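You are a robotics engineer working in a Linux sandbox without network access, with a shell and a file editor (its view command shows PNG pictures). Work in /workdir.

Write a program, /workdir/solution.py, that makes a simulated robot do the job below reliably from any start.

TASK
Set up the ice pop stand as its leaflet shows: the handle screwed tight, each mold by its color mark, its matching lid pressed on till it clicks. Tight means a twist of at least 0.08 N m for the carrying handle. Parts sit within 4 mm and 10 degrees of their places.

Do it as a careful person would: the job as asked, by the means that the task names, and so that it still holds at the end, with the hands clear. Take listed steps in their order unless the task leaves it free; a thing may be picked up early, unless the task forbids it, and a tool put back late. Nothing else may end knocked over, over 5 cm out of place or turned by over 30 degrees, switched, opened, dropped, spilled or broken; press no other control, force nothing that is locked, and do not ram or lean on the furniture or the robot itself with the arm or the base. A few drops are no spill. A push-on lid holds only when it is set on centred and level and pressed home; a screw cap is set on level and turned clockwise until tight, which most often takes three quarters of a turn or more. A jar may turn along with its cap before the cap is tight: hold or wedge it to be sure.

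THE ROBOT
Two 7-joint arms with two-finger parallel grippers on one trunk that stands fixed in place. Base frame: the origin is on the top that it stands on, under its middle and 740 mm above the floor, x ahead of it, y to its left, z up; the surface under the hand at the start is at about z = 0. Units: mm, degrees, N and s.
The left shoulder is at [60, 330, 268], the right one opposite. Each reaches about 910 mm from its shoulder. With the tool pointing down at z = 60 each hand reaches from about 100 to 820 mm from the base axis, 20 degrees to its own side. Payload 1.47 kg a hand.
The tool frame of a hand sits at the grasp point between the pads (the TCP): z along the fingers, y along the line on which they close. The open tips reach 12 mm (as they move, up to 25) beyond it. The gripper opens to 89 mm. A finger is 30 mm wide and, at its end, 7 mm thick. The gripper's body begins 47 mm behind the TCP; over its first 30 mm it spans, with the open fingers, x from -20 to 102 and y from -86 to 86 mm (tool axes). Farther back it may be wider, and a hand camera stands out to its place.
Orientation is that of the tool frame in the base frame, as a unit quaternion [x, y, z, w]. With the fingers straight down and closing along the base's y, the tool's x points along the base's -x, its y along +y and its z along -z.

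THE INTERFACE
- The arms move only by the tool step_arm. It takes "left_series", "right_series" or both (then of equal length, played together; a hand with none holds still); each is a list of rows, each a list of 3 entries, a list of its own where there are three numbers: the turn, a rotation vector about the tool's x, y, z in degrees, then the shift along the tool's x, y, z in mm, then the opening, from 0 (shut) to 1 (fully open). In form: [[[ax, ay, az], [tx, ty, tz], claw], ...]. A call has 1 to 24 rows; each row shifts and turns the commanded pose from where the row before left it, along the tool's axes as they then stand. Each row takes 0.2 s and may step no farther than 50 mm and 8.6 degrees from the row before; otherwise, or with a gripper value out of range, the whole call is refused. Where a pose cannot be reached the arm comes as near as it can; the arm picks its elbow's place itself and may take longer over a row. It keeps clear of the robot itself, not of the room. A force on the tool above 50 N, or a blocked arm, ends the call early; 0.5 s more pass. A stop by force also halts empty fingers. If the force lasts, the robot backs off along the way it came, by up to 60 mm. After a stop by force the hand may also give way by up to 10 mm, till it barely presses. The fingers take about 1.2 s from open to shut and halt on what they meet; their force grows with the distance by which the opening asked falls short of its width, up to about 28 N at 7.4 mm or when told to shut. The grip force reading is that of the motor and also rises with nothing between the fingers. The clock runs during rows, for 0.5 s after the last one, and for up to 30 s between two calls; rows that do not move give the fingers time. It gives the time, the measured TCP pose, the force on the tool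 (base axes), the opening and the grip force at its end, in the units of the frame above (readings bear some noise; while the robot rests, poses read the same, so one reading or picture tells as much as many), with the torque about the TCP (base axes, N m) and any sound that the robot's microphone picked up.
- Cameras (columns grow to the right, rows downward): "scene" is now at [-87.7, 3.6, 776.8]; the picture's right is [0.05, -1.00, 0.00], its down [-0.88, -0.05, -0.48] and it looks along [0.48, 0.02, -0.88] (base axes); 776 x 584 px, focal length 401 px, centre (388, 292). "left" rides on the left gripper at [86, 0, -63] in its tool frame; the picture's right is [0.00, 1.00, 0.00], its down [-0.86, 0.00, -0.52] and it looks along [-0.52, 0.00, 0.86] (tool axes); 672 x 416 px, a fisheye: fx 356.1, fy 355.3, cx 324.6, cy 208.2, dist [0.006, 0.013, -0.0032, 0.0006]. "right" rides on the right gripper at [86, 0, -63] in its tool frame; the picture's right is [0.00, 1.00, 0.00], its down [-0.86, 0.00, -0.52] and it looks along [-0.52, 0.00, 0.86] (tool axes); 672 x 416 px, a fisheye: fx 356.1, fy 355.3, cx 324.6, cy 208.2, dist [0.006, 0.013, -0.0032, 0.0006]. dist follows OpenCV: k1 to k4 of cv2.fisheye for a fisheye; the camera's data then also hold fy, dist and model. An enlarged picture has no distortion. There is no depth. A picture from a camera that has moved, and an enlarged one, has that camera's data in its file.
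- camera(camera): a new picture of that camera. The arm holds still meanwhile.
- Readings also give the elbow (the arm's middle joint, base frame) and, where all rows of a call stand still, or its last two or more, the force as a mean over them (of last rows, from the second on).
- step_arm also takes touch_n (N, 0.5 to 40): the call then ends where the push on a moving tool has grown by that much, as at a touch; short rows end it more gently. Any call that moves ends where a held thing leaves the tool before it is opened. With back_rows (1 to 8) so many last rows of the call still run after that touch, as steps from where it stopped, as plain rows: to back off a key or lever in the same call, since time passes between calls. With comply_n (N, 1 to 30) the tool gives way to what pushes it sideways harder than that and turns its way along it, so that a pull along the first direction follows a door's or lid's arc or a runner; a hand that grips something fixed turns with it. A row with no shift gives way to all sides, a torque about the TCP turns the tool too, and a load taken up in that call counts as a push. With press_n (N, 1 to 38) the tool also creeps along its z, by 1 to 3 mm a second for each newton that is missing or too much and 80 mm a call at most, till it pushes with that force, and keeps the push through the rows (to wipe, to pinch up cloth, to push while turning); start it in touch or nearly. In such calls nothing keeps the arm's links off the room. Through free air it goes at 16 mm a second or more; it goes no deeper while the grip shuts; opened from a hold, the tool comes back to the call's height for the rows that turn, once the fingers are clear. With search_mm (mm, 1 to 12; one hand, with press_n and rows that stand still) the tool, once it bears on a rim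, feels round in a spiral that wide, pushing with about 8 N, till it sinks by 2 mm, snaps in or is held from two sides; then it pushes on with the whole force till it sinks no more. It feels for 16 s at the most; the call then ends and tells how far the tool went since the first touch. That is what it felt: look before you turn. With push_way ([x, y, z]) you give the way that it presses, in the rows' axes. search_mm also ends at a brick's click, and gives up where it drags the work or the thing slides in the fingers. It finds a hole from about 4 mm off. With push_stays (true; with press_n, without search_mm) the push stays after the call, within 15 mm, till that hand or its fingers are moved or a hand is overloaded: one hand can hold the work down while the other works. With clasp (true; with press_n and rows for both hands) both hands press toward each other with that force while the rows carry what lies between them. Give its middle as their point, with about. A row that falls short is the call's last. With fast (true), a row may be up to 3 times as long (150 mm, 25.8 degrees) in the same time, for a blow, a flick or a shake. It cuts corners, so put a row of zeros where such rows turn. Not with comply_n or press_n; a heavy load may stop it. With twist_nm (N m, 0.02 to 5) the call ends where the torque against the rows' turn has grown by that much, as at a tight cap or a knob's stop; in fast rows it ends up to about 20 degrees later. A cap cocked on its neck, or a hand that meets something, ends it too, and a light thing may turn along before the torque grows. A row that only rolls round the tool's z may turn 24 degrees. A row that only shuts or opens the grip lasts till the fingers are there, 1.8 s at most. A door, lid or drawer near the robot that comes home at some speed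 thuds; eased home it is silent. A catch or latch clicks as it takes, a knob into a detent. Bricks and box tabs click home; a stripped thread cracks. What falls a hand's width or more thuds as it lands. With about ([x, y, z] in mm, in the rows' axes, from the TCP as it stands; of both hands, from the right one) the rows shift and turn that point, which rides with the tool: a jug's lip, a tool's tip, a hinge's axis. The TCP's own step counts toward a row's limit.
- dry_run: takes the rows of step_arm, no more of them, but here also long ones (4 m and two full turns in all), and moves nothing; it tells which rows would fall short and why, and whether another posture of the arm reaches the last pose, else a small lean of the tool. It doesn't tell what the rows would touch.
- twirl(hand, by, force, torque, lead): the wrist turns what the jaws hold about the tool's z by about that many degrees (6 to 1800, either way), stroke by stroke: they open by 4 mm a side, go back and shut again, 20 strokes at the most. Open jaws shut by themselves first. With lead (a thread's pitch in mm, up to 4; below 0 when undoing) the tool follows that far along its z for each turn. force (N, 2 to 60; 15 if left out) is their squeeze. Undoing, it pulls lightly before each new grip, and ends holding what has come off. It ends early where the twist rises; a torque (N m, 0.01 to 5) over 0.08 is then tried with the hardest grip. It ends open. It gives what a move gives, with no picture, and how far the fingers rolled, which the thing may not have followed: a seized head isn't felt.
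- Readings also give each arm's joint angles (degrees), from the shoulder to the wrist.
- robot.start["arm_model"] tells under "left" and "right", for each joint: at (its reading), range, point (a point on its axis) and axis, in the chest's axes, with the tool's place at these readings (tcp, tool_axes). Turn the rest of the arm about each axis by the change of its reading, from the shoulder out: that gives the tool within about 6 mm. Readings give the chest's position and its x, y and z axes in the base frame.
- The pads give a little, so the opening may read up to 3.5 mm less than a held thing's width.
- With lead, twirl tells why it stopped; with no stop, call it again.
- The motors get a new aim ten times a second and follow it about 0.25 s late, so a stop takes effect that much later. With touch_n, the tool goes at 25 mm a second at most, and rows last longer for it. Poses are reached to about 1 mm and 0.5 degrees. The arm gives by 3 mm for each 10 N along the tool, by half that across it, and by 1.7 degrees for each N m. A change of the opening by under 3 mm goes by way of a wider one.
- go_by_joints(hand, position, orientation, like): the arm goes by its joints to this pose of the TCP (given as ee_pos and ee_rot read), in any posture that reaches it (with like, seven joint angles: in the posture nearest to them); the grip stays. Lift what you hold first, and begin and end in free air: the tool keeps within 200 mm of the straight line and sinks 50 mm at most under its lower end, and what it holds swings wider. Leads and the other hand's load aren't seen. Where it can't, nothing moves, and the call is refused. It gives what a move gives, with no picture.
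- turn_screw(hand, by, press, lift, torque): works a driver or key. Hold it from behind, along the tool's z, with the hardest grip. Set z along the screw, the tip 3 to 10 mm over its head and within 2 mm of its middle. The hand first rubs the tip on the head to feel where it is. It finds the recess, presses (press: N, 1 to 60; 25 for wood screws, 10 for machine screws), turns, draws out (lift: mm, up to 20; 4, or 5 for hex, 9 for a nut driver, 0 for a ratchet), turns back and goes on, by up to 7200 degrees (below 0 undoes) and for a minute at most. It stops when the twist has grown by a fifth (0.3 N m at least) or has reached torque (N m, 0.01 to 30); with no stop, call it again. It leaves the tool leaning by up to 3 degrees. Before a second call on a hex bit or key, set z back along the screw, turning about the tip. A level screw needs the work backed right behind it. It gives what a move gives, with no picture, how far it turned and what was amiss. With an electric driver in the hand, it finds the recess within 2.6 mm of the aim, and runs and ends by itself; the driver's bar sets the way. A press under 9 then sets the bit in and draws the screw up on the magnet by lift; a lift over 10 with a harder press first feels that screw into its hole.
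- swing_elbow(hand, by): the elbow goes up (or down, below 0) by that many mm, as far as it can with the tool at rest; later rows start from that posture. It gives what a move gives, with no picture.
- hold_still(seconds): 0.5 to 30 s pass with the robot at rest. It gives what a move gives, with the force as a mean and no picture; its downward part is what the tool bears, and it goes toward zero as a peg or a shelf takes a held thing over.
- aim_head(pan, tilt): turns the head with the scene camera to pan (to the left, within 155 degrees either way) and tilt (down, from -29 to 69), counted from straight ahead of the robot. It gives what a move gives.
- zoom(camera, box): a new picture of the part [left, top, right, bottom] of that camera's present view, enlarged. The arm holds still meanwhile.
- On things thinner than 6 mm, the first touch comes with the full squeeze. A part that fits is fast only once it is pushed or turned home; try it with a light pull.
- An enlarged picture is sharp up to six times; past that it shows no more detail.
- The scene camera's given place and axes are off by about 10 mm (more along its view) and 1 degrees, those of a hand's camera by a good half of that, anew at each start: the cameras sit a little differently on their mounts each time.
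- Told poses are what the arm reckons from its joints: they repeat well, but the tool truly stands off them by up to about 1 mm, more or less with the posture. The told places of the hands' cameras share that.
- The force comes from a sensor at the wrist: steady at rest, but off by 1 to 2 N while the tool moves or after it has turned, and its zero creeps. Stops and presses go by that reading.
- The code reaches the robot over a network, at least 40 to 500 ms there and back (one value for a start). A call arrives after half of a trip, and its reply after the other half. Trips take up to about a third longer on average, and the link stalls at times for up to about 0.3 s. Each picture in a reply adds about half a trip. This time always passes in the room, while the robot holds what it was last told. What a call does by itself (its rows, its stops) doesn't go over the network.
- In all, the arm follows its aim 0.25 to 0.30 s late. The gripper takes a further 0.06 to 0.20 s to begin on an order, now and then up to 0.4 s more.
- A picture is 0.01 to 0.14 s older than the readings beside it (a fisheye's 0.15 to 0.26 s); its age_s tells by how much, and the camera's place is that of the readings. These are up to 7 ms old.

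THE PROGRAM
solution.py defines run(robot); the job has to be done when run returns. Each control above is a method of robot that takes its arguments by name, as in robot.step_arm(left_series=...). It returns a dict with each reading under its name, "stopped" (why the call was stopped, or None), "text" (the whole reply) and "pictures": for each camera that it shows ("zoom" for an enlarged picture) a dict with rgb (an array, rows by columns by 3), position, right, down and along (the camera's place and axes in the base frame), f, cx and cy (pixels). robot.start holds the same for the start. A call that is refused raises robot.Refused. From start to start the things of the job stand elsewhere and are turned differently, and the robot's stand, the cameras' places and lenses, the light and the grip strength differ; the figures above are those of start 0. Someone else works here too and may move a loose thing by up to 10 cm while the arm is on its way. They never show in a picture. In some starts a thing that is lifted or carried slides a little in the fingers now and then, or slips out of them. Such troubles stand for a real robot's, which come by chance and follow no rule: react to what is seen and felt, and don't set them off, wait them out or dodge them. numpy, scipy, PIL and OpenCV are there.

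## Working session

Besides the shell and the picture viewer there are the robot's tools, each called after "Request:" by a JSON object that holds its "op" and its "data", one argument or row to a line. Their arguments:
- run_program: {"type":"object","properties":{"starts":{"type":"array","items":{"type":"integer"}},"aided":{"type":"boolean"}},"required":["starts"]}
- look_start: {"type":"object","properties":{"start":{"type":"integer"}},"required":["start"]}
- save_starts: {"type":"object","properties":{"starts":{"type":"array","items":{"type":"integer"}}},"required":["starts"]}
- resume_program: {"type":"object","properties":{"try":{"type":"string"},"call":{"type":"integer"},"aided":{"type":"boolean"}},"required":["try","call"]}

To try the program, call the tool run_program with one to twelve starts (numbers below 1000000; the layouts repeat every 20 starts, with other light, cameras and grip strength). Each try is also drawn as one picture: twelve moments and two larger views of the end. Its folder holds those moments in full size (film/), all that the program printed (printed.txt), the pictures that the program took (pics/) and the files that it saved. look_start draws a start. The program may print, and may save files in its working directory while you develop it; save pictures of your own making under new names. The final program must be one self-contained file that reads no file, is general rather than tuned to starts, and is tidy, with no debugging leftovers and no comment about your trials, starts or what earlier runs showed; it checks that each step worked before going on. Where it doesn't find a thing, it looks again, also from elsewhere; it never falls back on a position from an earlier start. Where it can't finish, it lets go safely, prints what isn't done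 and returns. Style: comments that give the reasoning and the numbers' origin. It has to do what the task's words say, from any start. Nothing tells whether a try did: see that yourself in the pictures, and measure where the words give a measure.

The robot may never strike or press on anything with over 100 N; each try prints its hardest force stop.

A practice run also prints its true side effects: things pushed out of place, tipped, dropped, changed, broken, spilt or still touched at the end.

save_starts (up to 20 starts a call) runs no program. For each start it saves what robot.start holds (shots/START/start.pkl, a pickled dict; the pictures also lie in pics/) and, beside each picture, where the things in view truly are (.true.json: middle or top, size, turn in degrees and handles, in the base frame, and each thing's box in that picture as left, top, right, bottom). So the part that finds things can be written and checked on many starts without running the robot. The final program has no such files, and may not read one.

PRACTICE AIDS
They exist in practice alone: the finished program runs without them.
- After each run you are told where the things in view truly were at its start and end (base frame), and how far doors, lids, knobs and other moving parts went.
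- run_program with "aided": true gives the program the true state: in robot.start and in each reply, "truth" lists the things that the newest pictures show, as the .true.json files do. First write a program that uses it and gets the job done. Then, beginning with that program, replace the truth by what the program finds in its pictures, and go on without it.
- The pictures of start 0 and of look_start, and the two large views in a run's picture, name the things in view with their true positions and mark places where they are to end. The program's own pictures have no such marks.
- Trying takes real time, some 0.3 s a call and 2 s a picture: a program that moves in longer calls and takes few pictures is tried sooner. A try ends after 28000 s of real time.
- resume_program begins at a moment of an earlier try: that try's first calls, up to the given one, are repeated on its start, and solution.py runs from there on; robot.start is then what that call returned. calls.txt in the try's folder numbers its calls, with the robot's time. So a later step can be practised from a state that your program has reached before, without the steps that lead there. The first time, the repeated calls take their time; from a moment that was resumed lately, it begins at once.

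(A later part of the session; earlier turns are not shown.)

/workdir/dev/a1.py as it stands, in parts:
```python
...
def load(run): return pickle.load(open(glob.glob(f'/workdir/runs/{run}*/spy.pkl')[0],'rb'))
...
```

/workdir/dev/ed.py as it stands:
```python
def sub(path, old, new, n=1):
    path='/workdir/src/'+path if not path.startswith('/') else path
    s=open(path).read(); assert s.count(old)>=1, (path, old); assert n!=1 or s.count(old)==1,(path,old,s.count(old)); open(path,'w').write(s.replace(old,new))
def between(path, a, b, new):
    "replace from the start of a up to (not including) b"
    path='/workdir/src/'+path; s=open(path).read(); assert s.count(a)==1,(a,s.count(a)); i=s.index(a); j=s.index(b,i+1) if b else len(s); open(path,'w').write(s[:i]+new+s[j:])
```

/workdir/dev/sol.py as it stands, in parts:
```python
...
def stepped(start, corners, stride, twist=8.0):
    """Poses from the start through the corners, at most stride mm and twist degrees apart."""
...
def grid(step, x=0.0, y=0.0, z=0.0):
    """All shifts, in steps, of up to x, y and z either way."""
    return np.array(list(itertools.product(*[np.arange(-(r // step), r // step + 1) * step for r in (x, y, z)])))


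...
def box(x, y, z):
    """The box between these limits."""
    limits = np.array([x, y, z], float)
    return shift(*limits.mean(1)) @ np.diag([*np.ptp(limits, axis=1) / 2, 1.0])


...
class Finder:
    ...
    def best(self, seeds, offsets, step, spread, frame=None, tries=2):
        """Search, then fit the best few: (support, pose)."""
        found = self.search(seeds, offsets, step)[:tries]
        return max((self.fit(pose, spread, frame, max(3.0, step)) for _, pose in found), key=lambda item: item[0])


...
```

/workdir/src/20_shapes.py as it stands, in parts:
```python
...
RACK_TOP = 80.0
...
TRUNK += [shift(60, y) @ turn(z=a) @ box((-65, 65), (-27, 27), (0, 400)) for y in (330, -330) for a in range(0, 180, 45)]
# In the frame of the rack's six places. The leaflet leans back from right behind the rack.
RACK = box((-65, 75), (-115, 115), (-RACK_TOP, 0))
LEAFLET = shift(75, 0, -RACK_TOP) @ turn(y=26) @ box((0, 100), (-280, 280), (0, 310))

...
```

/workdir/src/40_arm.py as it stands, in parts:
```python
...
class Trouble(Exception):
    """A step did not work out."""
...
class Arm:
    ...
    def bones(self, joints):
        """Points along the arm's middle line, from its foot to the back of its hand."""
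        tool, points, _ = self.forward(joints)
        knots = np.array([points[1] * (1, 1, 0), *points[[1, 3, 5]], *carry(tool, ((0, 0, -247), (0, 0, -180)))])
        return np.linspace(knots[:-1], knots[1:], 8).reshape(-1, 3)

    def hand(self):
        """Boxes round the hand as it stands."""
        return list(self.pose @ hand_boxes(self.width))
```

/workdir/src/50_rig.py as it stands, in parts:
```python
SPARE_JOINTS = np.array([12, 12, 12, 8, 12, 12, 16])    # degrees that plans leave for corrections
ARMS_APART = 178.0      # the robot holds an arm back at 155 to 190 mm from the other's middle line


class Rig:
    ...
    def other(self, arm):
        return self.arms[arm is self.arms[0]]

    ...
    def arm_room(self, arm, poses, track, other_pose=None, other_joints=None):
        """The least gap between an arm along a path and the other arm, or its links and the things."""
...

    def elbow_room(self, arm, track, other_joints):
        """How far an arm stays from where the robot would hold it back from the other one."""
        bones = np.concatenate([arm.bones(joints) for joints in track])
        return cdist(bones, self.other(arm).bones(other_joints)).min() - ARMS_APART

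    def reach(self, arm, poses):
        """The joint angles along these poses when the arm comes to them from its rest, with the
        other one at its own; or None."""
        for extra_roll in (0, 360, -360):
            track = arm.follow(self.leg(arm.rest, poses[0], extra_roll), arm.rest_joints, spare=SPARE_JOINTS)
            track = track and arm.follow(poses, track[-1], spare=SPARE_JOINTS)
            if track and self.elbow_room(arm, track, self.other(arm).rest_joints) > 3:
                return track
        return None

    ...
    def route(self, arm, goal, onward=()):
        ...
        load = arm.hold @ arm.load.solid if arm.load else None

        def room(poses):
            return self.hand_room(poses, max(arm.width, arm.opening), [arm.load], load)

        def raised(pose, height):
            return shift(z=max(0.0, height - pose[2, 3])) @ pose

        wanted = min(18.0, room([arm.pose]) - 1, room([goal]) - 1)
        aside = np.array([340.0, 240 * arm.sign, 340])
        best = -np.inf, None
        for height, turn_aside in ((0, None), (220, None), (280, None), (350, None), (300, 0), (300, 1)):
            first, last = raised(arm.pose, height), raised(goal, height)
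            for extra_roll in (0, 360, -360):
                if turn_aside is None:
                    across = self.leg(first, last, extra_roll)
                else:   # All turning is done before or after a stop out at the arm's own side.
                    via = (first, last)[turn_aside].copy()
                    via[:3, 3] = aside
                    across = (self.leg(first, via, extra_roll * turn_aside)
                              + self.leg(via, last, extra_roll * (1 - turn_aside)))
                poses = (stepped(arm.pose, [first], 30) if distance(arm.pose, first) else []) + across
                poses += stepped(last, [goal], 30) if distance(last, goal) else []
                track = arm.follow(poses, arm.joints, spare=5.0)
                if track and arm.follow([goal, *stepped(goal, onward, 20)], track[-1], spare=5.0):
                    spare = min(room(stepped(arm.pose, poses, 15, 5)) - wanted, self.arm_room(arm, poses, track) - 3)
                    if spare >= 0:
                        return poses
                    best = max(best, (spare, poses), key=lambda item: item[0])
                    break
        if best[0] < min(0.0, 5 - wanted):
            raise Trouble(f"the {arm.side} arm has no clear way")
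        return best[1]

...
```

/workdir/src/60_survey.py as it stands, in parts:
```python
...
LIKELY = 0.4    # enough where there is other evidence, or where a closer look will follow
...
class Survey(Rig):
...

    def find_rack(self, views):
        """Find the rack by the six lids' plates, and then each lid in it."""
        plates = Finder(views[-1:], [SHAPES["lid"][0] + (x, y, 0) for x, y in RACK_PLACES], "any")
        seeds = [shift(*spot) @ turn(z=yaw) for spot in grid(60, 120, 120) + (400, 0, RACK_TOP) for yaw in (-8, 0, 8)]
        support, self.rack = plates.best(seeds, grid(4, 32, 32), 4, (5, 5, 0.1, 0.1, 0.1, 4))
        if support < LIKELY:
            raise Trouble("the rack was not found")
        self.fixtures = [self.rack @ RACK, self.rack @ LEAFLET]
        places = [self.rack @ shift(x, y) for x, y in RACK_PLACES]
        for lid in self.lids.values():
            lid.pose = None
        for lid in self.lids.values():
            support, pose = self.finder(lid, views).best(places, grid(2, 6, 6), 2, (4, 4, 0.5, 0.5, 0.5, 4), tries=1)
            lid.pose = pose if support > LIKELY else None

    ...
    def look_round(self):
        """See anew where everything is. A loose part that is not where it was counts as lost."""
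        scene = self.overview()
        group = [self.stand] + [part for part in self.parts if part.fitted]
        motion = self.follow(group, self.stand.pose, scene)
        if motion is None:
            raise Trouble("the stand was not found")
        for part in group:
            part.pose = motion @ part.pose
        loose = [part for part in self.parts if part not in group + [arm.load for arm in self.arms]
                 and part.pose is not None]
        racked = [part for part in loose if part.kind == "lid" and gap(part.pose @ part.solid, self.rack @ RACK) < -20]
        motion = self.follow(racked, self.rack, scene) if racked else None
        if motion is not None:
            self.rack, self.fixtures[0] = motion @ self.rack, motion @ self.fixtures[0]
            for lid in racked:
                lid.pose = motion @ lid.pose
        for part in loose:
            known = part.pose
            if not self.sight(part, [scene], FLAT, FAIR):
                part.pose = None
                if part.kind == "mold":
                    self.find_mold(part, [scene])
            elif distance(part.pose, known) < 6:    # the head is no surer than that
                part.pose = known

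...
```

```bash
cd /workdir && cat src/30_vision.py
```

```text
# ---------------------------------------------------------------------------
# Vision: a known shape is searched for by the contrast along its outline, then fitted to edges
# ---------------------------------------------------------------------------

# Hue and saturation after white balance. Wood and grey are there to compete with the parts.
TINTS = {name: saturation * np.exp(1j * np.radians(hue)) for name, hue, saturation in (
    ("yellow", 47, 0.88), ("blue", 227, 0.72), ("pink", 333, 0.58), ("purple", 268, 0.61),
    ("green", 133, 0.61), ("wood", 34, 0.53), ("shaded wood", 29, 0.66), ("grey", 0, 0.0))}
DARK = 0.36             # black parts show about 0.23 of white, shaded white 0.5 and more


def white_of(rgb):
    """A camera's colour for white: the bright, pale, unclipped pixels (table, stand, wall)."""
    pixels = rgb[::3, ::3].reshape(-1, 3).astype(np.float32)
    top = pixels.max(1)
    pale = pixels[(pixels.min(1) > 0.55 * top) & (top < 250)]
    return np.median(pale[pale.sum(1) >= np.percentile(pale.sum(1), 60)], 0)


def sample(image, uv):
    """Interpolated values of an image at an array (rows, columns, 2) of pixel positions."""
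    return cv2.remap(image, uv.astype(np.float32) - 0.5, None, cv2.INTER_LINEAR,
                     borderMode=cv2.BORDER_REPLICATE)


class View:
    """A picture with its camera. The mount is the frame in which the camera's error is constant."""

    def __init__(self, picture, mount, white, error, hands=()):
        self.picture, self.mount = picture, mount
        balanced = picture["rgb"].astype(np.float32) / white
        self.image = cv2.GaussianBlur(balanced, (0, 0), 0.7)
        # A lens blurs light, not pixel values: only with the gamma undone does an edge keep its place.
        self.light = cv2.GaussianBlur(balanced ** 2.2, (0, 0), 0.7)
        self.hands = list(hands)    # boxes round the robot's hands as they stood
        self.maps = {}
        self.correct(error)

    def correct(self, error):
        """Put the camera where it truly is: off its told place by a shift and a turn."""
        told = np.array([self.picture[axis] for axis in ("right", "down", "along")])
        self.origin = self.picture["position"] + self.mount @ error[:3]
        self.axes = told @ turn(*(self.mount @ error[3:]))[:3, :3].T

    def project(self, points):
        lens = self.picture
        x, y, z = np.moveaxis((points - self.origin) @ self.axes.T, -1, 0)
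        if lens.get("model") == "fisheye":
            radius = np.hypot(x, y) + 1e-9
            angle = np.arctan2(radius, z)
            scale = angle * np.polyval([*lens["dist"][::-1], 1.0], angle ** 2) / radius
        else:
            scale = 1.0 / np.maximum(z, 1.0)
        return np.stack([lens["cx"] + lens["f"] * x * scale,
                         lens["cy"] + lens.get("fy", lens["f"]) * y * scale], -1)

    def slopes(self, points):
        """Pixels per mm that each point moves along the base's axes: (points, 2, 3)."""
        here = self.project(points)
        return np.stack([self.project(points + 0.1 * axis) - here for axis in np.eye(3)], -1) / 0.1

    def pixels_per_mm(self, point):
        return self.picture["f"] / np.linalg.norm(point - self.origin)

    def shows(self, uv, border=4):
        """Which pixel positions are in the picture."""
        return ((uv > border) & (uv < np.array(self.image.shape[1::-1]) - border)).all(-1)

    def tint(self):
        """Hue and saturation as one complex number. In the darkest pixels they are mostly grain."""
        hue, saturation, value = cv2.split(cv2.cvtColor(self.image, cv2.COLOR_RGB2HSV))
        return saturation * value / (value + 0.02) * np.exp(1j * np.radians(hue))

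    def shares(self):
        """For each colour and pixel, from 0 to 1, how surely it is of that colour. "any" is any
        of the six but black, which slots and shadows look like too."""
        tint = self.tint()
        votes = {name: np.exp(-np.abs(tint - TINTS[name]) ** 2 / 0.04, dtype=np.float32) for name in TINTS}
        total = sum(votes.values()) + 1e-9
        votes["any"] = sum(votes[name] for name in LEAFLET_ORDER if name != "black")
        votes["black"] = votes["grey"] / (1 + np.exp(np.minimum((self.image.max(2) - DARK) / 0.04, 30)))
        return {name: votes[name] / total for name in (*LEAFLET_ORDER, "any")}

    def maps_of(self, colour):
        """The maps made for a colour. They are large, so only one colour's are kept."""
        if colour not in self.maps:
            self.maps = {colour: {}}
        return self.maps[colour]

    def likeness(self, colour, blur):
        """A colour's share or, for None, the picture itself, blurred."""
        maps = self.maps_of(colour)
        if blur not in maps:
            maps[blur] = cv2.GaussianBlur(self.shares()[colour] if colour else self.image, (0, 0), blur)
        return maps[blur]

    def tinge(self, colour):
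        """Like a colour's share, but it fades only slowly where glare washes it out, as on edges."""
        maps = self.maps_of(colour)
        if "tinge" not in maps:
            tint, tinge = self.tint(), self.shares()[colour]
            for name in LEAFLET_ORDER if colour == "any" else (colour,):
                if name == "black":
                    more = np.minimum(1, 2.8 * (DARK + 0.2 - self.image.max(2))) - 1.5 * np.abs(tint)
                else:
                    more = np.minimum(1, (tint / TINTS[name]).real) - 1.6 * np.abs((tint / TINTS[name]).imag)
                tinge = np.maximum(tinge, more, dtype=np.float32)
            maps["tinge"] = tinge
        return maps["tinge"]


class Finder:
    """Looks for one shape in some views; boxes in the way hide parts of its outline."""

    def __init__(self, views, shape, colour, in_the_way=()):
        self.views, self.shape, self.colour = views, shape, colour
        self.in_the_way = list(in_the_way)

    def outline(self, view, pose, spacing):
        """Points on the silhouette that nothing hides, their pixels and outward normals, and how
        many points the whole silhouette has."""
        pieces = [carry(pose, points) for points in self.shape]
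        # Hulls are taken in a flat picture aimed at the shape, where straight edges stay straight.
        ahead = np.concatenate(pieces).mean(0) - view.origin
        ahead /= np.linalg.norm(ahead)
        side = np.cross(view.axes[1], ahead)
        basis = np.array([side, np.cross(ahead, side), ahead])

        def flatten(points):
            x = (points - view.origin) @ basis.T
            return view.picture["f"] * x[:, :2] / np.maximum(x[:, 2:], 1.0)

        hulls = []
        for points in pieces:
            ring = cv2.convexHull(flatten(points).astype(np.float32), returnPoints=False).ravel()
            hulls.append(points[np.append(ring, ring[0])])
        rims = [flatten(hull) for hull in hulls]
        points, ways, owners = [], [], []
        for own, (hull, rim) in enumerate(zip(hulls, rims)):
            run = np.append(0, np.cumsum(np.hypot(*np.diff(rim, axis=0).T)))
            at = np.arange(min(spacing, run[-1]) / 2, run[-1], spacing)
            points.append(np.stack([np.interp(at, run, hull[:, i]) for i in range(3)], 1))
            ways.append(np.diff(hull, axis=0)[np.searchsorted(run, at, "right") - 1])
            owners.append(np.full(len(at), own))
        points, ways, owners = map(np.concatenate, (points, ways, owners))
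        flat, outer = flatten(points), np.ones(len(points), bool)
        for own, rim in enumerate(rims):
            edge, off = np.diff(rim, axis=0), flat[:, None] - rim[:-1]
            depth = (edge[:, 0] * off[..., 1] - edge[:, 1] * off[..., 0]) / (np.hypot(*edge.T) + 1e-9)
            outer &= (owners == own) | (depth.min(1) < -1.5)
        seen = outer & ~blocked(view.origin, points, self.in_the_way + view.hands)
        points, ways = points[seen], ways[seen]
        uv = view.project(points)
        along = view.project(points + 0.1 * ways / np.linalg.norm(ways, axis=1)[:, None]) - uv
        normals = along[:, ::-1] * (1, -1) / (np.hypot(*along.T)[:, None] + 1e-12)
        return points, uv, normals, outer.sum()

    def contrast(self, view, pose, offsets, step):
        """How well the outline parts the shape from its ground, for each of many small shifts:
        the sums over its points, and how many count."""
        scale = view.pixels_per_mm(pose[:3, 3])
        points, uv, normals, whole = self.outline(view, pose, 4.0 * scale)
        if not len(points):
            return np.zeros((2, len(offsets)))
        uv = uv + (offsets @ view.slopes(points).reshape(-1, 3).T).reshape(len(offsets), -1, 2)
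        reach = max(1.5, 0.6 * step * scale)
        image = view.likeness(self.colour, 0.5 * round(reach))
        across = sample(image, uv - reach * normals) - sample(image, uv + reach * normals)
        if self.colour is None:
            # White and steel have no colour of their own: any clean edge along the outline
            # counts, however faint, but print and wood grain, which also change along it, do not.
            way = 1.5 * reach * normals[:, ::-1] * (1, -1)
            along = np.linalg.norm(sample(image, uv - way) - sample(image, uv + way), axis=2)
            across = np.linalg.norm(across, axis=2)
            across = (across - along) / (across + along + 0.04)
        seen = view.shows(uv)
        # A mostly hidden outline must not win on the strength of a few points.
        return np.array([(across * seen).sum(1), np.maximum(seen.sum(1), 0.5 * whole)])

    def search(self, seeds, offsets, step):
        """The best shift of each seed pose, as (score, pose), the best first."""
        found = []
        for seed in seeds:
            total, count = sum(self.contrast(view, seed, offsets, step) for view in self.views)
            score = total / np.maximum(count, 1)
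            found.append((float(score.max()), shift(*offsets[score.argmax()]) @ seed))
        return sorted(found, key=lambda item: -item[0])

    def edges(self, view, pose, reach):
        """The picture's edges within reach (pixels) of the outline: the outline's points and
        normals, the pixels matched, and how clear each match is (0 to 1)."""
        points, uv, normals, _ = self.outline(view, pose, 3.0)
        seen = view.shows(uv)
        points, uv, normals = points[seen], uv[seen], normals[seen]
        if not len(points):
            return points, normals, uv, np.zeros(0)
        scale, reach = view.pixels_per_mm(pose[:3, 3]), int(np.ceil(reach))
        deep = int(max(3, 3.5 * scale))     # glossy parts mirror their ground for 3 mm from the outline
        lines = uv[:, None] + np.arange(-reach - deep, reach + 4)[:, None] * normals[:, None]
        way = max(1.0, 0.4 * scale) * normals[:, None, ::-1] * (1, -1)

        def profile(image):
            return np.mean([sample(image, lines + side * way) for side in (-2, -1, 0, 1, 2)], 0)

        def at(values, offset):
            return values[:, deep + offset:deep + offset + 2 * reach + 1]

        def slope(values, offset):
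            return np.linalg.norm(at(values, offset + 1) - at(values, offset - 1), axis=2)

        light, strength = profile(view.light), slope(profile(view.image), 0)
        before, here, after = [slope(light, offset) for offset in (-1, 0, 1)]
        clear = strength / (strength + 0.04) * (here >= before) * (here > after)
        if self.colour is not None:
            tinge = profile(view.tinge(self.colour))
            inside = np.max([at(tinge, -2), at(tinge, -3), np.mean([at(tinge, -k) for k in range(2, deep + 1)], 0)], 0)
            clear *= np.sqrt(np.clip(2.0 * (inside - np.minimum(at(tinge, 2), at(tinge, 3))) - 0.1, 0, 1))
            clear *= strength ** 2 / (strength ** 2 + 0.03 ** 2)
        offsets = np.arange(-reach, reach + 1)
        best = np.arange(len(points)), (clear * np.exp(-0.5 * (offsets / (reach + 1.0)) ** 2)).argmax(1)
        bend = np.minimum(before[best] - 2 * here[best] + after[best], -1e-6)
        offset = offsets[best[1]] + np.clip(0.5 * (before[best] - after[best]) / bend, -0.5, 0.5)
        return points, normals, uv + offset[:, None] * normals, clear[best]

    def fit(self, guess, spread, frame=None, reach=4.0):
        """Fit a pose to the edges: (support, pose).

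        spread tells how far the guess may be off, in mm along and degrees about the axes of a
        frame (by default the base's axes at the guess); reach, how far off (mm) edges are looked
        for at first.
        """
        frame = shift(*guess[:3, 3]) if frame is None else frame
        pivot, axes = frame[:3, 3], np.kron(np.eye(2), frame[:3, :3])
        stiffness = axes @ np.diag(1.0 / np.square(spread)) @ axes.T
        change, pose = np.zeros(6), guess
        for share in (1.0, 1.0, 0.7, 0.7, 0.5, 0.35, 0.25, 0.0):
            matrix, pull = stiffness.copy(), -stiffness @ change
            for view in self.views:
                scale = view.pixels_per_mm(pivot)
                # Neighbouring points err together: 8 mm of outline make one measure, which is
                # good to 0.25 mm and a thousandth of the distance.
                trust = 3.0 / (8 * scale) / (scale * (0.25 + np.linalg.norm(pivot - view.origin) / 1000)) ** 2
                pixels = max(2.0, 0.8 * scale, share * reach * scale)
                points, normals, found, clear = self.edges(view, pose, pixels)
                if len(points):
                    miss = ((found - view.project(points)) * normals).sum(1)
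                    slope = np.einsum("pi,pij->pj", normals, view.slopes(points))
                    slope = np.hstack([slope, np.radians(np.cross(points - pivot - change[:3], slope))])
                    weight = trust * clear / (1 + (miss / (0.4 * pixels)) ** 2)
                    matrix += slope.T @ (weight[:, None] * slope)
                    pull += slope.T @ (weight * miss)
            change += np.linalg.solve(matrix, pull)
            pose = nudge(guess, change, pivot)
        return self.support(pose), pose

    def support(self, pose):
        """The share of the outline in view that has an edge within 1 mm, or 1.5 pixels."""
        hits = [[]]
        for view in self.views:
            near = max(1.5, view.pixels_per_mm(pose[:3, 3]))
            points, _, found, clear = self.edges(view, pose, near + 0.5)
            hits.append((np.linalg.norm(found - view.project(points), axis=1) < near) & (clear > 0.3))
        hits = np.concatenate(hits)
        share = hits.sum() / max(len(hits), 40)
        # With no colour to tell them by, stray edges fit more easily: squared, the shares compare.
        return share if self.colour else share ** 2

    def best(self, seeds, offsets, step, spread, frame=None, tries=2):
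        """Search, then fit the best few: (support, pose)."""
        found = self.search(seeds, offsets, step)[:tries]
        return max((self.fit(pose, spread, frame, max(3.0, step)) for _, pose in found), key=lambda item: item[0])


def calibrate(views, sightings, stand, spread):
    """A camera's error from its views of the stand's marks: (error, stand's pose, worst slack).

    sightings holds the stand as each view alone shows it; spread, how far the stand may be off
    in x, y, z and heading. Each view gets some slack, since the arm stands up to 1 mm off.
    """
    marks, matches = Finder(views, SHAPES["stand"], "any"), []
    for view, sighting in zip(views, sightings):
        points, normals, found, clear = marks.edges(view, sighting, 2.0)
        good = clear > 0.3
        matches.append((carry(inverse(sighting), points[good]), normals[good], found[good]))

    def placed(values):
        return nudge(stand, np.array([*values[6:9], 0, 0, values[9]]))

    def misses(values):
        slack = values[10:].reshape(-1, 3)
        # What is expected beforehand: the mount within 8 mm and 0.7 degrees, the arm within 0.5 mm.
        rows = [values[:3] / 8.0, values[3:6] / 0.7, values[6:10] / spread, slack.ravel() / 0.5]
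        for view, off, (points, normals, found) in zip(views, slack, matches):
            view.correct(values[:6])
            miss = ((view.project(carry(placed(values), points) + off) - found) * normals).sum(1)
            rows.append(miss / 2.0)
        return np.concatenate(rows)

    values = least_squares(misses, np.zeros(10 + 3 * len(views))).x
    misses(values)
    return values[:6], placed(values), np.abs(values[10:]).max()


def patches(amount, points, count):
    """The middles of the largest patches of an amount (0 to 1) on a map of points 4 mm apart."""
    amount, found = cv2.GaussianBlur(amount.astype(np.float32), (0, 0), 2.5), []
    while len(found) < count and amount.max() > 0.15:
        found.append(points[np.unravel_index(amount.argmax(), amount.shape)])
        amount[np.linalg.norm(points - found[-1], axis=2) < 40] = 0
    return np.reshape(found, (-1, 3))
```

```bash
cd /workdir && cat dev/fake.py dev/drop.py dev/spy.py dev/full.py dev/a1.py dev/ed.py dev/build.sh; ls dev runs
```

```text
# offline planner test: kinematic fake robot, vision stubbed
from t1 import *
class Fake:
    class Refused(Exception): pass
    def __init__(s,n):
        s.start=pickle.load(open(f'/workdir/shots/{n}/start.pkl','rb')); s.state=dict(s.start); s.t=0
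        s.arms={h:Arm(s.start,h) for h in('left','right')}; s.near=999; s.j4=0
        s.truth=json.load(open(f'/workdir/shots/{n}/pics/000_scene.true.json'))['things']
    def reply(s,stop=None):
        for h,a in s.arms.items():
            s.state.update({h+'_ee_pos':a.pose[:3,3].copy(),h+'_ee_rot':Rotation.from_matrix(a.pose[:3,:3]).as_quat(),h+'_joint angles':a.joints,h+'_grip_width':a.width})
        return dict(s.state,text='',stopped=stop)
    def aim_head(s,**k): return s.reply()
    def twirl(s,**k): return s.reply('torque')
    def camera(s,camera): return dict(pictures=s.start['pictures'])
    def go_by_joints(s,hand,like,**k): s.arms[hand].joints=np.array(like); s.t+=1; return s.reply()
    def step_arm(s,**k):
        for h,a in s.arms.items():
            for r,t,c in k.get(h+'_series',[]):
                assert np.linalg.norm(r)<=8.6 and np.linalg.norm(t)<=50,(r,t)
                a.pose=a.pose@shift(*t)@turn(*r); a.joints=a.solve(a.pose,a.joints); a.width=c*88.7; s.t+=.2
                s.near=min(s.near,cdist(*[b.bones(b.joints) for b in s.arms.values()]).min()); s.j4=max(s.j4,a.joints[3])
        s.t+=.7
        return s.reply()
def desc(T): return f"yaw{(heading(T)):.0f} lean{angle_between(T[:3,2],(0,0,-1))*np.sign(T[2,0]*-1+1e-9):.0f}"
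class FakeJob(Job):
    verbose=False
    def look(s,*a): return None
    def sight(s,*a): return True
    def sight_load(s,*a): pass
    def pin_to_stand(s,*a): pass
    def look_round(s): s.overview()
    def check_load(s,a): pass
    def in_place(s,p,v): p.pose=s.seat(p); return True
    def take(s,arm,part,g):
        s.grip(arm,g.width); arm.load,arm.hold,arm.held_width=part,g.hold,arm.width
        if s.verbose: print(part.name,arm.side,arm.pose[:3,3].round(),desc(arm.pose),f'cost {g.cost:.1f}')
        return True
    def feel(s,arm,*c,force=6,stride=5):
        s.play(arm,stepped(arm.pose,c,20)); 
        if force==5 and arm.load.kind=='lid': s.clicks+=1
        return 8 if force==3 else 0
    def route(s,arm,goal,onward=()):
        try: return super().route(arm,goal,onward)
        except Trouble:
            if s.verbose: print('  no route',arm.side,arm.pose[:3,3].round(),desc(arm.pose),arm.joints.round(),'->',goal[:3,3].round(),desc(goal),(s.reach(arm,[goal]) or [np.zeros(1)])[-1].round())
            raise
    def side_view(s,h,p):
        r=super().side_view(h,p)
        if not r: print('  no side view of',p.name)
        return r
    def plan_hold(s,h,w):
        r=super().plan_hold(h,w); s.held=desc(s.stand.pose@r); return r
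    def let_go(s,arm):
        s.leans.append(round(angle_between(arm.pose[:3,2],(0,0,-1)))); super().let_go(arm)
def world(P,f,M=np.eye(4)):
    T=f.truth; g=lambda n:[t for t in T if t['name']==n]
    t=g('pop stand')[0]; P.stand.pose=M@shift(*t['centre'][:2],37)@turn(z=(t['yaw']+180)%180-90); s=1 if t['yaw']<0 else -1
    P.seats={c:(a*s,b*s) for c,(a,b) in {'yellow': (1, -1), 'blue': (1, 0), 'pink': (1, 1), 'purple': (-1, -1), 'black': (-1, 0), 'green': (-1, 1)}.items()}
    for c,t in zip(('purple','yellow','green','blue','black','pink'),g('pop mold')): P.molds[c].pose=M@resting(P.molds[c],(*t['centre'][:2],10),RESTING['mold'][0],t['yaw']+90)
    for c,t in zip(('green','pink','black','yellow','purple','blue'),g('stick lid')): P.lids[c].pose=M@shift(*t['centre'][:2],80)
    P.handle.pose=M@shift(*g('carrying handle')[0]['centre'][:2],10)
    rack=shift(*np.mean([l.pose[:3,3] for l in P.lids.values()],0)); P.rack=rack; P.fixtures=[rack@RACK,rack@LEAFLET]
def dry(n,verbose=True,M=np.eye(4)):
    f=Fake(n); P=FakeJob(f); P.verbose=verbose; P.leans=[]; P.held=None; world(P,f,M); t0=time.time(); P.overview()
    P.assemble()
    print(n,M[:2,3],'ok' if all(p.fitted for p in P.parts[1:]) else 'FAIL',f'{f.t:.0f}s sim, {time.time()-t0:.0f}s cpu near {f.near:.0f} j4 {f.j4:.0f} hold {P.held} leans',P.leans,flush=True)
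if __name__=='__main__':
    for a in sys.argv[1:]:
        n,*d=map(int,a.split(',')); dry(n,len(sys.argv)<3,shift(*d))

# ---- dev: drop each chosen part once, somewhere on its way -------------------
DROP = dict(kinds=('handle', 'mold', 'lid'), done=set(), rng=None, chance=1.0, left={})
_play = Rig.play
def _dropping_play(self, arm, poses, **options):
    poses, part = list(poses), arm.load
    if DROP['rng'] is None: DROP['rng'] = np.random.default_rng(int(abs(self.cameras['left'].white.sum()) * 1000))
    rng = DROP['rng']
    if part and not options and part.kind in DROP['kinds'] and part.name not in DROP['done'] and len(poses) >= 3:
        if part.name not in DROP['left']:
            DROP['left'][part.name] = int(rng.integers(4, dict(handle=12, mold=38, lid=14)[part.kind])) if rng.random() < DROP['chance'] else 9999
        n = DROP['left'][part.name]
        if n <= len(poses):
            DROP['done'].add(part.name)
            _play(self, arm, poses[:max(n, 1)])
            print(f"DROP {part.name} from {part.middle()}")
            for opening in (min(1.0, (arm.width + 9) / FULLY_OPEN), 0.0):
                self.call('step_arm', **{f'{arm.side}_series': [[[0, 0, 0], [0, 0, 0], opening]]})
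            self.check_load(arm)
            return _play(self, arm, poses[max(n, 1) - 1:])
        DROP['left'][part.name] -= len(poses)
    return _play(self, arm, poses, **options)
Rig.play = _dropping_play


# ---- dev wrapper -----------------------------------------------------------
import resource, pickle, time, functools, traceback
np.set_printoptions(precision=1, suppress=True, linewidth=220)
SPY = dict(views=[], truth=None, t=0, calls=0, n=0)
def _truth_update(tr):
    if not tr: return
    old = SPY.setdefault('tr', [])
    SPY['truth'] = tr
def _wrap(cls, name, after=None, before=None):
    f = getattr(cls, name)
    @functools.wraps(f)
    def g(*a, **k):
        if before: before(*a, **k)
        r = f(*a, **k)
        if after: after(r, *a, **k)
        return r
    setattr(cls, name, g)
class SpyRobot:
    def __init__(s, robot):
        s._r = robot; s.start = robot.start; s.Refused = robot.Refused; _truth_update(robot.start.get('truth'))
    def __getattr__(s, name):
        f = getattr(s._r, name)
        def g(**k):
            SPY['calls'] += 1
            r = f(**k); SPY['t'] = r.get('t', SPY['t'])
            if r.get('pictures'): _truth_update(r.get('truth'))
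            extra = [l for l in r['text'].split('\n') if not any(l.startswith(p) for p in ('t:', 'left_', 'right_', 'chest', 'head pan', 'left joints', 'right joints', 'stopped'))] if name not in ('camera', 'zoom') else []
            if r['stopped'] or extra:
                h = k.get('hand') or ('left' if 'left_series' in k else 'right')
                print(f"   [{SPY['calls']} t{SPY['t']:.0f}] {name} {h} {np.array(r[h+'_ee_pos'])} F{np.array(r[h+'_wrist_force'])} w{r[h+'_grip_width']} {(r['stopped'] or '').replace('the force on the tool changed by as much as was asked','TOUCH').split('; the commanded')[0][:150]} {' | '.join(extra)[:200]}")
            return r
        return g
def _after_take(view, cam, *a, **k):
    view.index = len(SPY['views']); view.cam = cam.name; view.truth = SPY['truth']
    p = {k: v for k, v in view.picture.items() if k != 'rgb'}
    SPY['views'].append(dict(p=p, jpg=cv2.imencode('.jpg', view.picture['rgb'], [1, 97, cv2.IMWRITE_JPEG_SAMPLING_FACTOR, cv2.IMWRITE_JPEG_SAMPLING_FACTOR_444])[1], cam=cam.name, mount=view.mount, white=cam.white, error=cam.error, hands=view.hands, truth=SPY['truth'], call=SPY['calls']))
_wrap(Camera, 'take', _after_take)
def _kind(shape):
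    return next((k for k, v in SHAPES.items() if v is shape), 'slots' if shape is SLOTS else 'rack')
def _vs_truth(kind, pose, truth):
    names = dict(stand='pop stand', mold='pop mold', lid='stick lid', handle='carrying handle')
    if not truth or kind not in names: return ''
    c = carry(pose, (0, 0, dict(stand=-12.5, mold=-42.5, lid=-9, handle=71.5)[kind]))
    ts = [t for t in truth if t['name'] == names[kind]]
    if not ts: return ''
    t = min(ts, key=lambda t: np.linalg.norm(c - t['centre']))
    return f"err{c - t['centre']} tilt {angle_between(pose[:3, 2], (0, 0, 1)):.0f}/{t['tilt']}"
DEPTH = [0]
def _log_fit(name):
    f = getattr(Finder, name)
    def g(self, *a, **k):
        DEPTH[0] += 1; t0 = time.process_time()
        try: r = f(self, *a, **k)
        finally: DEPTH[0] -= 1
        if not DEPTH[0]:
            kind = _kind(self.shape); v = self.views[-1]
            SPY.setdefault('fits', []).append(dict(kind=kind, colour=self.colour, views=[x.index for x in self.views], pose=r[1], support=r[0], way=self.in_the_way, args=a, kw=k, fn=name, origins=[(x.origin, x.axes) for x in self.views]))
            print(f"   fit{len(SPY['fits'])-1} {kind} {self.colour} v{v.index}({v.cam[0]}{len(self.views)}) s{r[0]:.2f} {r[1][:3, 3]} h{heading(r[1]):.0f} {_vs_truth(kind, r[1], v.truth)} {time.process_time()-t0:.1f}s")
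        return r
    setattr(Finder, name, g)
_log_fit('fit'); _log_fit('best')
def checkpoint(job):
    SPY.setdefault('ckpt', {})[SPY['calls']] = dict(parts=[(p.pose, p.fitted, p.home) for p in job.parts], fixtures=job.fixtures, seats=job.seats,
        cams={k: (c.white, c.error) for k, c in job.cameras.items()}, extra={k: v for k, v in vars(job).items() if k in ('rack',)},
        arms=[(a.opening, job.parts.index(a.load) if a.load else None, a.hold) for a in job.arms])
def restore(robot, state, call):
    robot.start['pictures'] = {h: robot.camera(camera=h)['pictures'][h] for h in ('left', 'right')}
    job = Job(robot)
    for p, s in zip(job.parts, state['parts']): p.pose, p.fitted, p.home = s[0], s[1], s[-1]
    job.fixtures, job.seats = state['fixtures'], state['seats']; vars(job).update(state['extra'])
    for k, (w, e) in state['cams'].items(): job.cameras[k].white, job.cameras[k].error = w, e
    for a, (o, l, h) in zip(job.arms, state['arms']): a.opening, a.load, a.hold, a.held_width = o, job.parts[l] if l is not None else None, h, a.width
    SPY['calls'] += call
    return job
def trace(cls, *names):
    for name in names:
        def before(self, *a, _n=name, **k):
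            print(f"[{SPY['calls']} t{SPY['t']:.0f}] {_n}", *[getattr(x, 'side', None) or getattr(x, 'name', '') for x in a])
            if _n in ('pick', 'hand_over', 'hunt', 'look_round', 'hold_stand'): checkpoint(self)
        if hasattr(cls, name): _wrap(cls, name, before=before)
_cal = calibrate
def calibrate(*a):
    r = _cal(*a); print('   calibrate', r[0][:3], (r[0][3:]).round(2).tolist(), r[1][:3, 3], f'h{heading(r[1]):.1f} slack {r[2]:.1f}'); return r
def spied(f):
    def run(robot):
        t0 = time.time()
        try: f(SpyRobot(robot))
        except Exception: print('\n'.join(l[:160] for l in traceback.format_exc().split('\n') if l.strip(' ^~'))[-900:])
        finally:
            pickle.dump(dict(views=SPY['views'], fits=SPY.get('fits'), ckpt=SPY.get('ckpt')), open('spy.pkl', 'wb'))
            print(f"END calls {SPY['calls']} views {len(SPY['views'])} t {SPY['t']:.0f} cpu {time.process_time():.0f} real {time.time()-t0:.0f} rss {resource.getrusage(0).ru_maxrss//1024}")
    return run
trace(Job, 'pick', 'hand_over', 'seat_mold', 'press_lid', 'screw_handle', 'hold_stand', 'hunt', 'put_back', 'look_round', 'locate', 'inspect')
run = spied(run)
from fake import *
import glob
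def load(run): return pickle.load(open(glob.glob(f'/workdir/runs/{run}*/spy.pkl')[0],'rb'))
def restored(run,call,cls=Job):
    n=int(run.split('start')[1])%20; f=Fake(n); job=cls(f); st=load(run)['ckpt'][call]
    for a in sorted(job.arms, key=lambda arm: -arm.sign * arm.pose[1, 3]): job.retire(a)
    for p,s in zip(job.parts,st['parts']): p.pose,p.fitted,p.home=s[0],s[1],s[-1]
    job.fixtures,job.seats=st['fixtures'],st['seats']; vars(job).update(st['extra'])
    return job,f,st
def seg(a0,a1,b0,b1):
    t=np.linspace(0,1,41)[:,None]; A=a0+t*(a1-a0); B=b0+t*(b1-b0)
    return np.linalg.norm(A[:,None]-B,axis=2).min()
def skel(arm,q):
    T,p,_=arm.forward(q); return [p[1]*(1,1,0),p[1],p[3],p[5],carry(T,(0,0,-247)),carry(T,(0,0,-60))]
if __name__=='__main__':
    D=load('017_start107'); print(sorted(D['ckpt']))
    job,f,st=restored('017_start107',239) if 239 in D['ckpt'] else restored('017_start107',238)
    L,R=job.arms; print(L.rest_joints,R.rest_joints); print(np.array(skel(L,L.rest_joints)))
    o,l,h=st['arms'][1]; part=job.parts[l]; print(part.name,h)
    m,yaw=job.plan_fit(R,part,h); way=job.way_in(part,h,yaw)
    for pose in [shift(z=150)@way[0],way[0],way[-1]]:
        q=job.reach(R,[pose])[-1]; a=skel(L,L.rest_joints); b=skel(R,q); print(pose[:3,3],q); print(np.array(b))
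        print(np.array([[seg(a[i],a[i+1],b[j],b[j+1]) for j in range(5)] for i in range(5)]).round())
        print(job.arm_room(R,[pose],[q]))
def sub(path, old, new, n=1):
    path='/workdir/src/'+path if not path.startswith('/') else path
    s=open(path).read(); assert s.count(old)>=1, (path, old); assert n!=1 or s.count(old)==1,(path,old,s.count(old)); open(path,'w').write(s.replace(old,new))
def between(path, a, b, new):
    "replace from the start of a up to (not including) b"
    path='/workdir/src/'+path; s=open(path).read(); assert s.count(a)==1,(a,s.count(a)); i=s.index(a); j=s.index(b,i+1) if b else len(s); open(path,'w').write(s[:i]+new+s[j:])
#!/bin/bash
cd /workdir; cat src/*.py "$@" > solution.py; cat src/*.py > dev/sol.py; python3 -m py_compile solution.py
dev:
_res.py
a1.py
a2.py
a3.py
a4.py
a5.py
a6.py
b1.py
build.sh
c1.py
cal6.pkl
cal6b.pkl
cal6c.pkl
dimfit.py
drop.py
e1.py
e2.py
e3.py
e4.py
e5.py
e6.py
e7.py
e9.py
ed.py
fake.py
full.py
hs.py
hs2.py
hs3.py
hs4.py
inhand.py
m1.py
m2.py
recal.py
rect.py
refit.py
resid.py
resume.py
show.py
sol.py
spy.py
stats.py
t1.py
t10.py
t11.py
t12.py
t13.py
t14.py
t2.py
t3.py
t4.py
t5.py
t6.py
t7.py
t8.py
t9.py
wire.py
xlib.py

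runs:
002_start0
003_start0
004_start0
005_start6
006_start6
007_start6
008_start6
009_start6
010_start6
011_start14
012_start6
013_start6
014_start6
015_start6
016_start21
016_start34
016_start45
017_start101
017_start102
017_start103
017_start104
017_start105
017_start107
017_start108
017_start109
018_start7
019_start104
019_start107
019_start108
019_start109
```

View /workdir/shots/7/pics/000_scene.png

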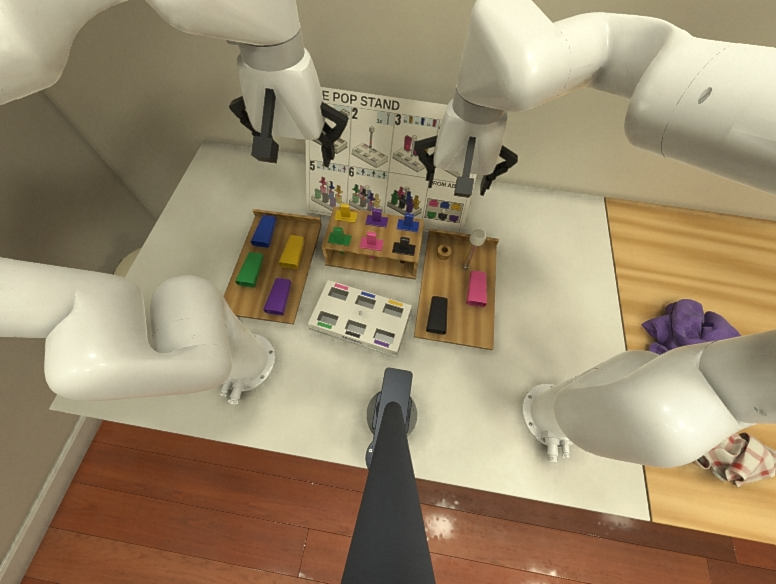

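```bash
cd /workdir && python3 - <<'E'
import json
for n in range(20):
    T=json.load(open(f'shots/{n}/pics/000_scene.true.json'))['things']
    if n==0: print(sorted({t['name'] for t in T}))
    print(n,' | '.join(f"{t['name'][:9]} {[round(v) for v in t['centre'][:2]]} {[round(v) for v in t.get('size',[])]} {round(t.get('yaw',0))}" for t in T if t['name'] not in('pop mold','stick lid','carrying handle')and n<3), [[round(v) for v in t['centre'][:2]] for t in T if t['name'] in('pop stand','pop mold','carrying handle')])
E
```

```text
['carrying handle', 'ice pop leaflet', 'lid rack', 'pop mold', 'pop stand', 'stick lid']
0 pop stand [240, -3] [210, 120, 49] -94 | lid rack [399, 7] [230, 140, 80] -90 | ice pop l [579, -4] [420, 193, 265] -91 [[240, -3], [218, 197], [342, 206], [271, 287], [385, 296], [236, -170], [321, -256], [399, -214]]
1 pop stand [200, 13] [210, 120, 49] 87 | ice pop l [570, -7] [420, 193, 265] -90 | handle bo [324, -213] [180, 290, 32] -90 [[200, 13], [223, 192], [348, 189], [285, 277], [400, 274], [236, -170], [321, -256], [393, -188]]
2 pop stand [303, 43] [210, 120, 49] -90 | handle bo [374, -163] [180, 290, 32] -90 | lid rack [449, 57] [230, 140, 80] -90 [[303, 43], [286, 234], [411, 234], [346, 320], [461, 320], [286, -120], [371, -206], [474, -166]]
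3  [[253, 43], [232, 250], [357, 246], [294, 334], [409, 331], [225, -127], [307, -215], [397, -130]]
4  [[294, 1], [286, 184], [411, 184], [346, 270], [461, 270], [271, -191], [361, -272], [444, -217]]
5  [[203, -7], [186, 184], [311, 184], [246, 270], [361, 270], [181, -177], [267, -262], [373, -150]]
6  [[303, -7], [267, 203], [391, 195], [332, 285], [446, 278], [286, -170], [371, -256], [466, -192]]
7  [[200, 103], [218, 302], [343, 305], [276, 389], [391, 392], [236, -70], [321, -156], [380, -125]]
8  [[293, 6], [272, 187], [397, 192], [329, 276], [444, 280], [286, -170], [371, -256], [459, -168]]
9  [[203, -7], [182, 203], [307, 204], [241, 289], [356, 290], [180, -182], [269, -264], [342, -213]]
10  [[303, -7], [249, 191], [374, 201], [302, 281], [417, 291], [286, -170], [371, -256], [445, -224]]
11  [[303, -7], [263, 207], [388, 211], [320, 295], [435, 298], [286, -170], [371, -256], [461, -133]]
12  [[203, -7], [186, 184], [311, 184], [246, 270], [361, 270], [186, -170], [271, -256], [365, -135]]
13  [[303, -7], [263, 193], [388, 191], [324, 278], [439, 277], [261, -189], [349, -272], [456, -236]]
14  [[234, 4], [280, 190], [405, 192], [338, 277], [453, 279], [286, -170], [371, -256], [437, -206]]
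15  [[203, -57], [164, 151], [289, 152], [222, 238], [337, 239], [186, -220], [271, -306], [319, -227]]
16  [[298, 14], [258, 208], [383, 212], [315, 296], [430, 299], [286, -170], [371, -256], [444, -223]]
17  [[290, -1], [270, 197], [393, 218], [314, 292], [427, 312], [276, -175], [362, -260], [448, -171]]
18  [[303, -7], [267, 193], [392, 195], [325, 280], [440, 281], [280, -185], [368, -268], [452, -224]]
19  [[303, -7], [261, 217], [385, 201], [331, 295], [445, 280], [286, -170], [371, -256], [419, -149]]
```

```bash
cd /workdir && cp -r src /tmp/src_019 && cd dev && cat > /tmp/e.py <<'E'
from ed import *
# --- rack as plates
between('20_shapes.py','# In the frame of the rack','LEAFLET = shift', '''# In the frame of the rack's six places. It is open in front, and the leaflet leans back from behind it.
RACK = box((-65, 75), (-115, 115), (-RACK_TOP, 0))
RACK_PLATES = [box((-62, 75), (-115, 115), (-5, 0)), box((-65, 75), (-118, 118), (-RACK_TOP, -74)),
               box((-62, 75), (104, 113), (-74, -5)), box((-62, 75), (-113, -104), (-74, -5))]
''')
sub('60_survey.py','''        support, self.rack = plates.best(seeds, grid(4, 32, 32), 4, (5, 5, 0.1, 0.1, 0.1, 4))
        if support < LIKELY:
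            raise Trouble("the rack was not found")
        self.fixtures = [self.rack @ RACK, self.rack @ LEAFLET]
''','''        support, pose = plates.best(seeds, grid(4, 32, 32), 4, (5, 5, 0.1, 0.1, 0.1, 4))
        if support < LIKELY:
            raise Trouble("the rack was not found")
        self.place_rack(pose)
''')
sub('60_survey.py','''    def find_rack(self, views):''','''    def place_rack(self, pose):
        self.rack, self.fixtures = pose, [pose @ solid for solid in (*RACK_PLATES, LEAFLET)]

    def find_rack(self, views):''')
sub('60_survey.py','''            self.rack, self.fixtures[0] = motion @ self.rack, motion @ self.fixtures[0]
''','''            self.place_rack(motion @ self.rack)
''')
sub('/workdir/dev/fake.py','P.rack=rack; P.fixtures=[rack@RACK,rack@LEAFLET]','P.place_rack(rack)')
sub('/workdir/dev/a1.py',"vars(job).update(st['extra'])","vars(job).update(st['extra']); job.place_rack(job.rack)")
sub('/workdir/dev/spy.py',"vars(job).update(state['extra'])","vars(job).update(state['extra']); job.place_rack(job.rack)")

# --- own column
sub('40_arm.py','''        """Points along the arm's middle line, from its foot to the back of its hand."""''',
 '''        """Points along the arm's middle line, link by link from its column to the back of its hand."""''')
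sub('40_arm.py','return np.linspace(knots[:-1], knots[1:], 8).reshape(-1, 3)','return np.linspace(knots[:-1], knots[1:], 8, axis=1)')
sub('50_rig.py','''ARMS_APART = 178.0      # the robot holds an arm back at 155 to 190 mm from the other's middle line
''','''ARMS_APART = 178.0      # the robot holds an arm back at 155 to 190 mm from the other's middle line,
COLUMN_APART = 150.0    # and its wrist at about this far from its own column's
''')
between('50_rig.py','    def elbow_room','    def reach','''    def elbow_room(self, arm, track, other_joints):
        """How far an arm stays from where the robot would hold it back, from itself or the other one."""
        bones, others = np.array([arm.bones(joints) for joints in track]), self.other(arm).bones(other_joints)
        return min(cdist(bones.reshape(-1, 3), others.reshape(-1, 3)).min() - ARMS_APART,
                   cdist(bones[:, 3:].reshape(-1, 3), bones[0, 0]).min() - COLUMN_APART)

''')
sub('/workdir/dev/fake.py','b.bones(b.joints) for','b.bones(b.joints).reshape(-1,3) for')
# --- route
sub('50_rig.py','''        wanted = min(18.0, room([arm.pose]) - 1, room([goal]) - 1)
''','''        # No more room is asked for on the way than there is at its ends.
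        wanted = min(18.0, room([arm.pose]) - 1, room([goal]) - 1)
        apart = min(3.0, self.arm_room(arm, [arm.pose], [arm.joints]) - 2)
''')
sub('50_rig.py','''                    spare = min(room(stepped(arm.pose, poses, 15, 5)) - wanted, self.arm_room(arm, poses, track) - 3)
''','''                    spare = min(room(stepped(arm.pose, poses, 15, 5)) - wanted,
                                self.arm_room(arm, poses, track) - apart)
''')
E
python3 /tmp/e.py 2>&1 || PYTHONPATH=. python3 /tmp/e.py; cat t1.py | head -30; cat show.py | head -40
```

```text
Traceback (most recent call last):
  File "/tmp/e.py", line 1, in <module>
    from ed import *
ModuleNotFoundError: No module named 'ed'
import sys,pickle,json,time; sys.path.insert(0,'/workdir/dev')
from sol import *
np.set_printoptions(precision=2, suppress=True, linewidth=200)
def draw(view,shape,pose,im=None,s=2,floor=-np.inf,col=(0,255,0)):
    if im is None:
        im=view.picture['rgb'][:,:,::-1].copy(); im[view.hidden>0]//=2; im[view.hidden>0,0]+=60
        im=cv2.resize(im,None,fx=s,fy=s,interpolation=cv2.INTER_CUBIC)
    _,uv,n=outline(view,shape,pose,3.0,floor)
    for u in uv: cv2.circle(im,tuple(np.round((u*s-0.5)*8).astype(int)),4,col,-1,cv2.LINE_AA,3)
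    return im
def crop(view,shape,pose,im,s=2,m=25):
    uv=view.project(carry(pose,np.concatenate(shape))); a=np.maximum(uv.min(0)-m,0)*s; b=(uv.max(0)+m)*s
    return im[int(a[1]):max(int(b[1]),int(a[1])+5),int(a[0]):max(int(b[0]),int(a[0])+5)]
def sheet(ims,cols,name,h=None):
    ims=[i if i.size else np.zeros((9,9,3),np.uint8) for i in ims]
    if h: ims=[cv2.resize(i,None,fx=h/max(i.shape[:2]),fy=h/max(i.shape[:2]),interpolation=cv2.INTER_AREA) for i in ims]
    H=max(i.shape[0] for i in ims); w=max(i.shape[1] for i in ims)
    rows=-(-len(ims)//cols); out=np.zeros((rows*H,cols*w,3),np.uint8)
    for k,i in enumerate(ims): out[k//cols*H:k//cols*H+i.shape[0],k%cols*w:k%cols*w+i.shape[1]]=i
    cv2.imwrite(name,out)
# show.py RUN f12 f13 v3 ... : overlays of fits / plain views
from t1 import *
import glob
def load(run):
    return pickle.load(open(glob.glob(f'/workdir/runs/{run}*/spy.pkl')[0],'rb'))
def view(D,i):
    d=D['views'][i]; v=View(dict(d['p'],rgb=cv2.imdecode(d['jpg'],1)),d['mount'],d['white'],d['error'],d['hands']); v.truth=d['truth']; v.index=i; v.cam=d['cam']; return v
def finder(D,k):
    f=D['fits'][k]; V=[view(D,i) for i in f['views']]
    for v,(o,a) in zip(V,f['origins']): v.origin,v.axes=o,a
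    shape=SHAPES.get(f['kind']) or (f['kind']=='slots' and SLOTS) or [SHAPES['lid'][0]+(x,y,0) for x,y in RACK_PLACES]
    return f,Finder(V,shape,f['colour'],f['way'])
def bgr(v): return (np.clip(v.picture['rgb']/v.picture['rgb'].mean()*.45,0,1)**.8*255).astype(np.uint8)[:,:,::-1].copy()
def overlay(F,v,pose,m=30,size=420):
    uv=v.project(carry(pose,np.concatenate(F.shape))); H,W=v.image.shape[:2]
    a=np.clip(uv.min(0)-m,0,[W-20,H-20]).astype(int); b=np.clip(uv.max(0)+m,a+20,[W,H]).astype(int)
    s=size/max(b-a); im=cv2.resize(bgr(v)[a[1]:b[1],a[0]:b[0]],None,fx=s,fy=s,interpolation=cv2.INTER_CUBIC)
    pts,n,f,c=F.edges(v,pose,max(2,.6*v.pixels_per_mm(pose[:3,3])))
    for u,ok in zip(v.project(pts),c>.3): cv2.circle(im,tuple(np.round(((u-a)*s-.5)*8).astype(int)),7,(0,255,0) if ok else (0,0,255),-1,cv2.LINE_AA,3)
    return im
if __name__=='__main__':
    D=load(sys.argv[1]); ims=[]; size=420
    for a in sys.argv[2:]:
        if a[0]=='s': size=int(a[1:]); continue
        if a[0]=='v':
            im=bgr(view(D,int(a[1:]))); s=size/max(im.shape); out=[cv2.resize(im,None,fx=s,fy=s,interpolation=cv2.INTER_AREA)]
        else:
            f,F=finder(D,int(a[1:])); out=[overlay(F,v,f['pose'],size=size) for v in (F.views[-2:] if a[0]=='f' else F.views)]
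        for im in out: cv2.putText(im,a,(2,14),0,.5,(0,255,255)); ims.append(im)
    sheet(ims,min(len(ims),max(1,1700//size)),'/workdir/pics/a.png')
```

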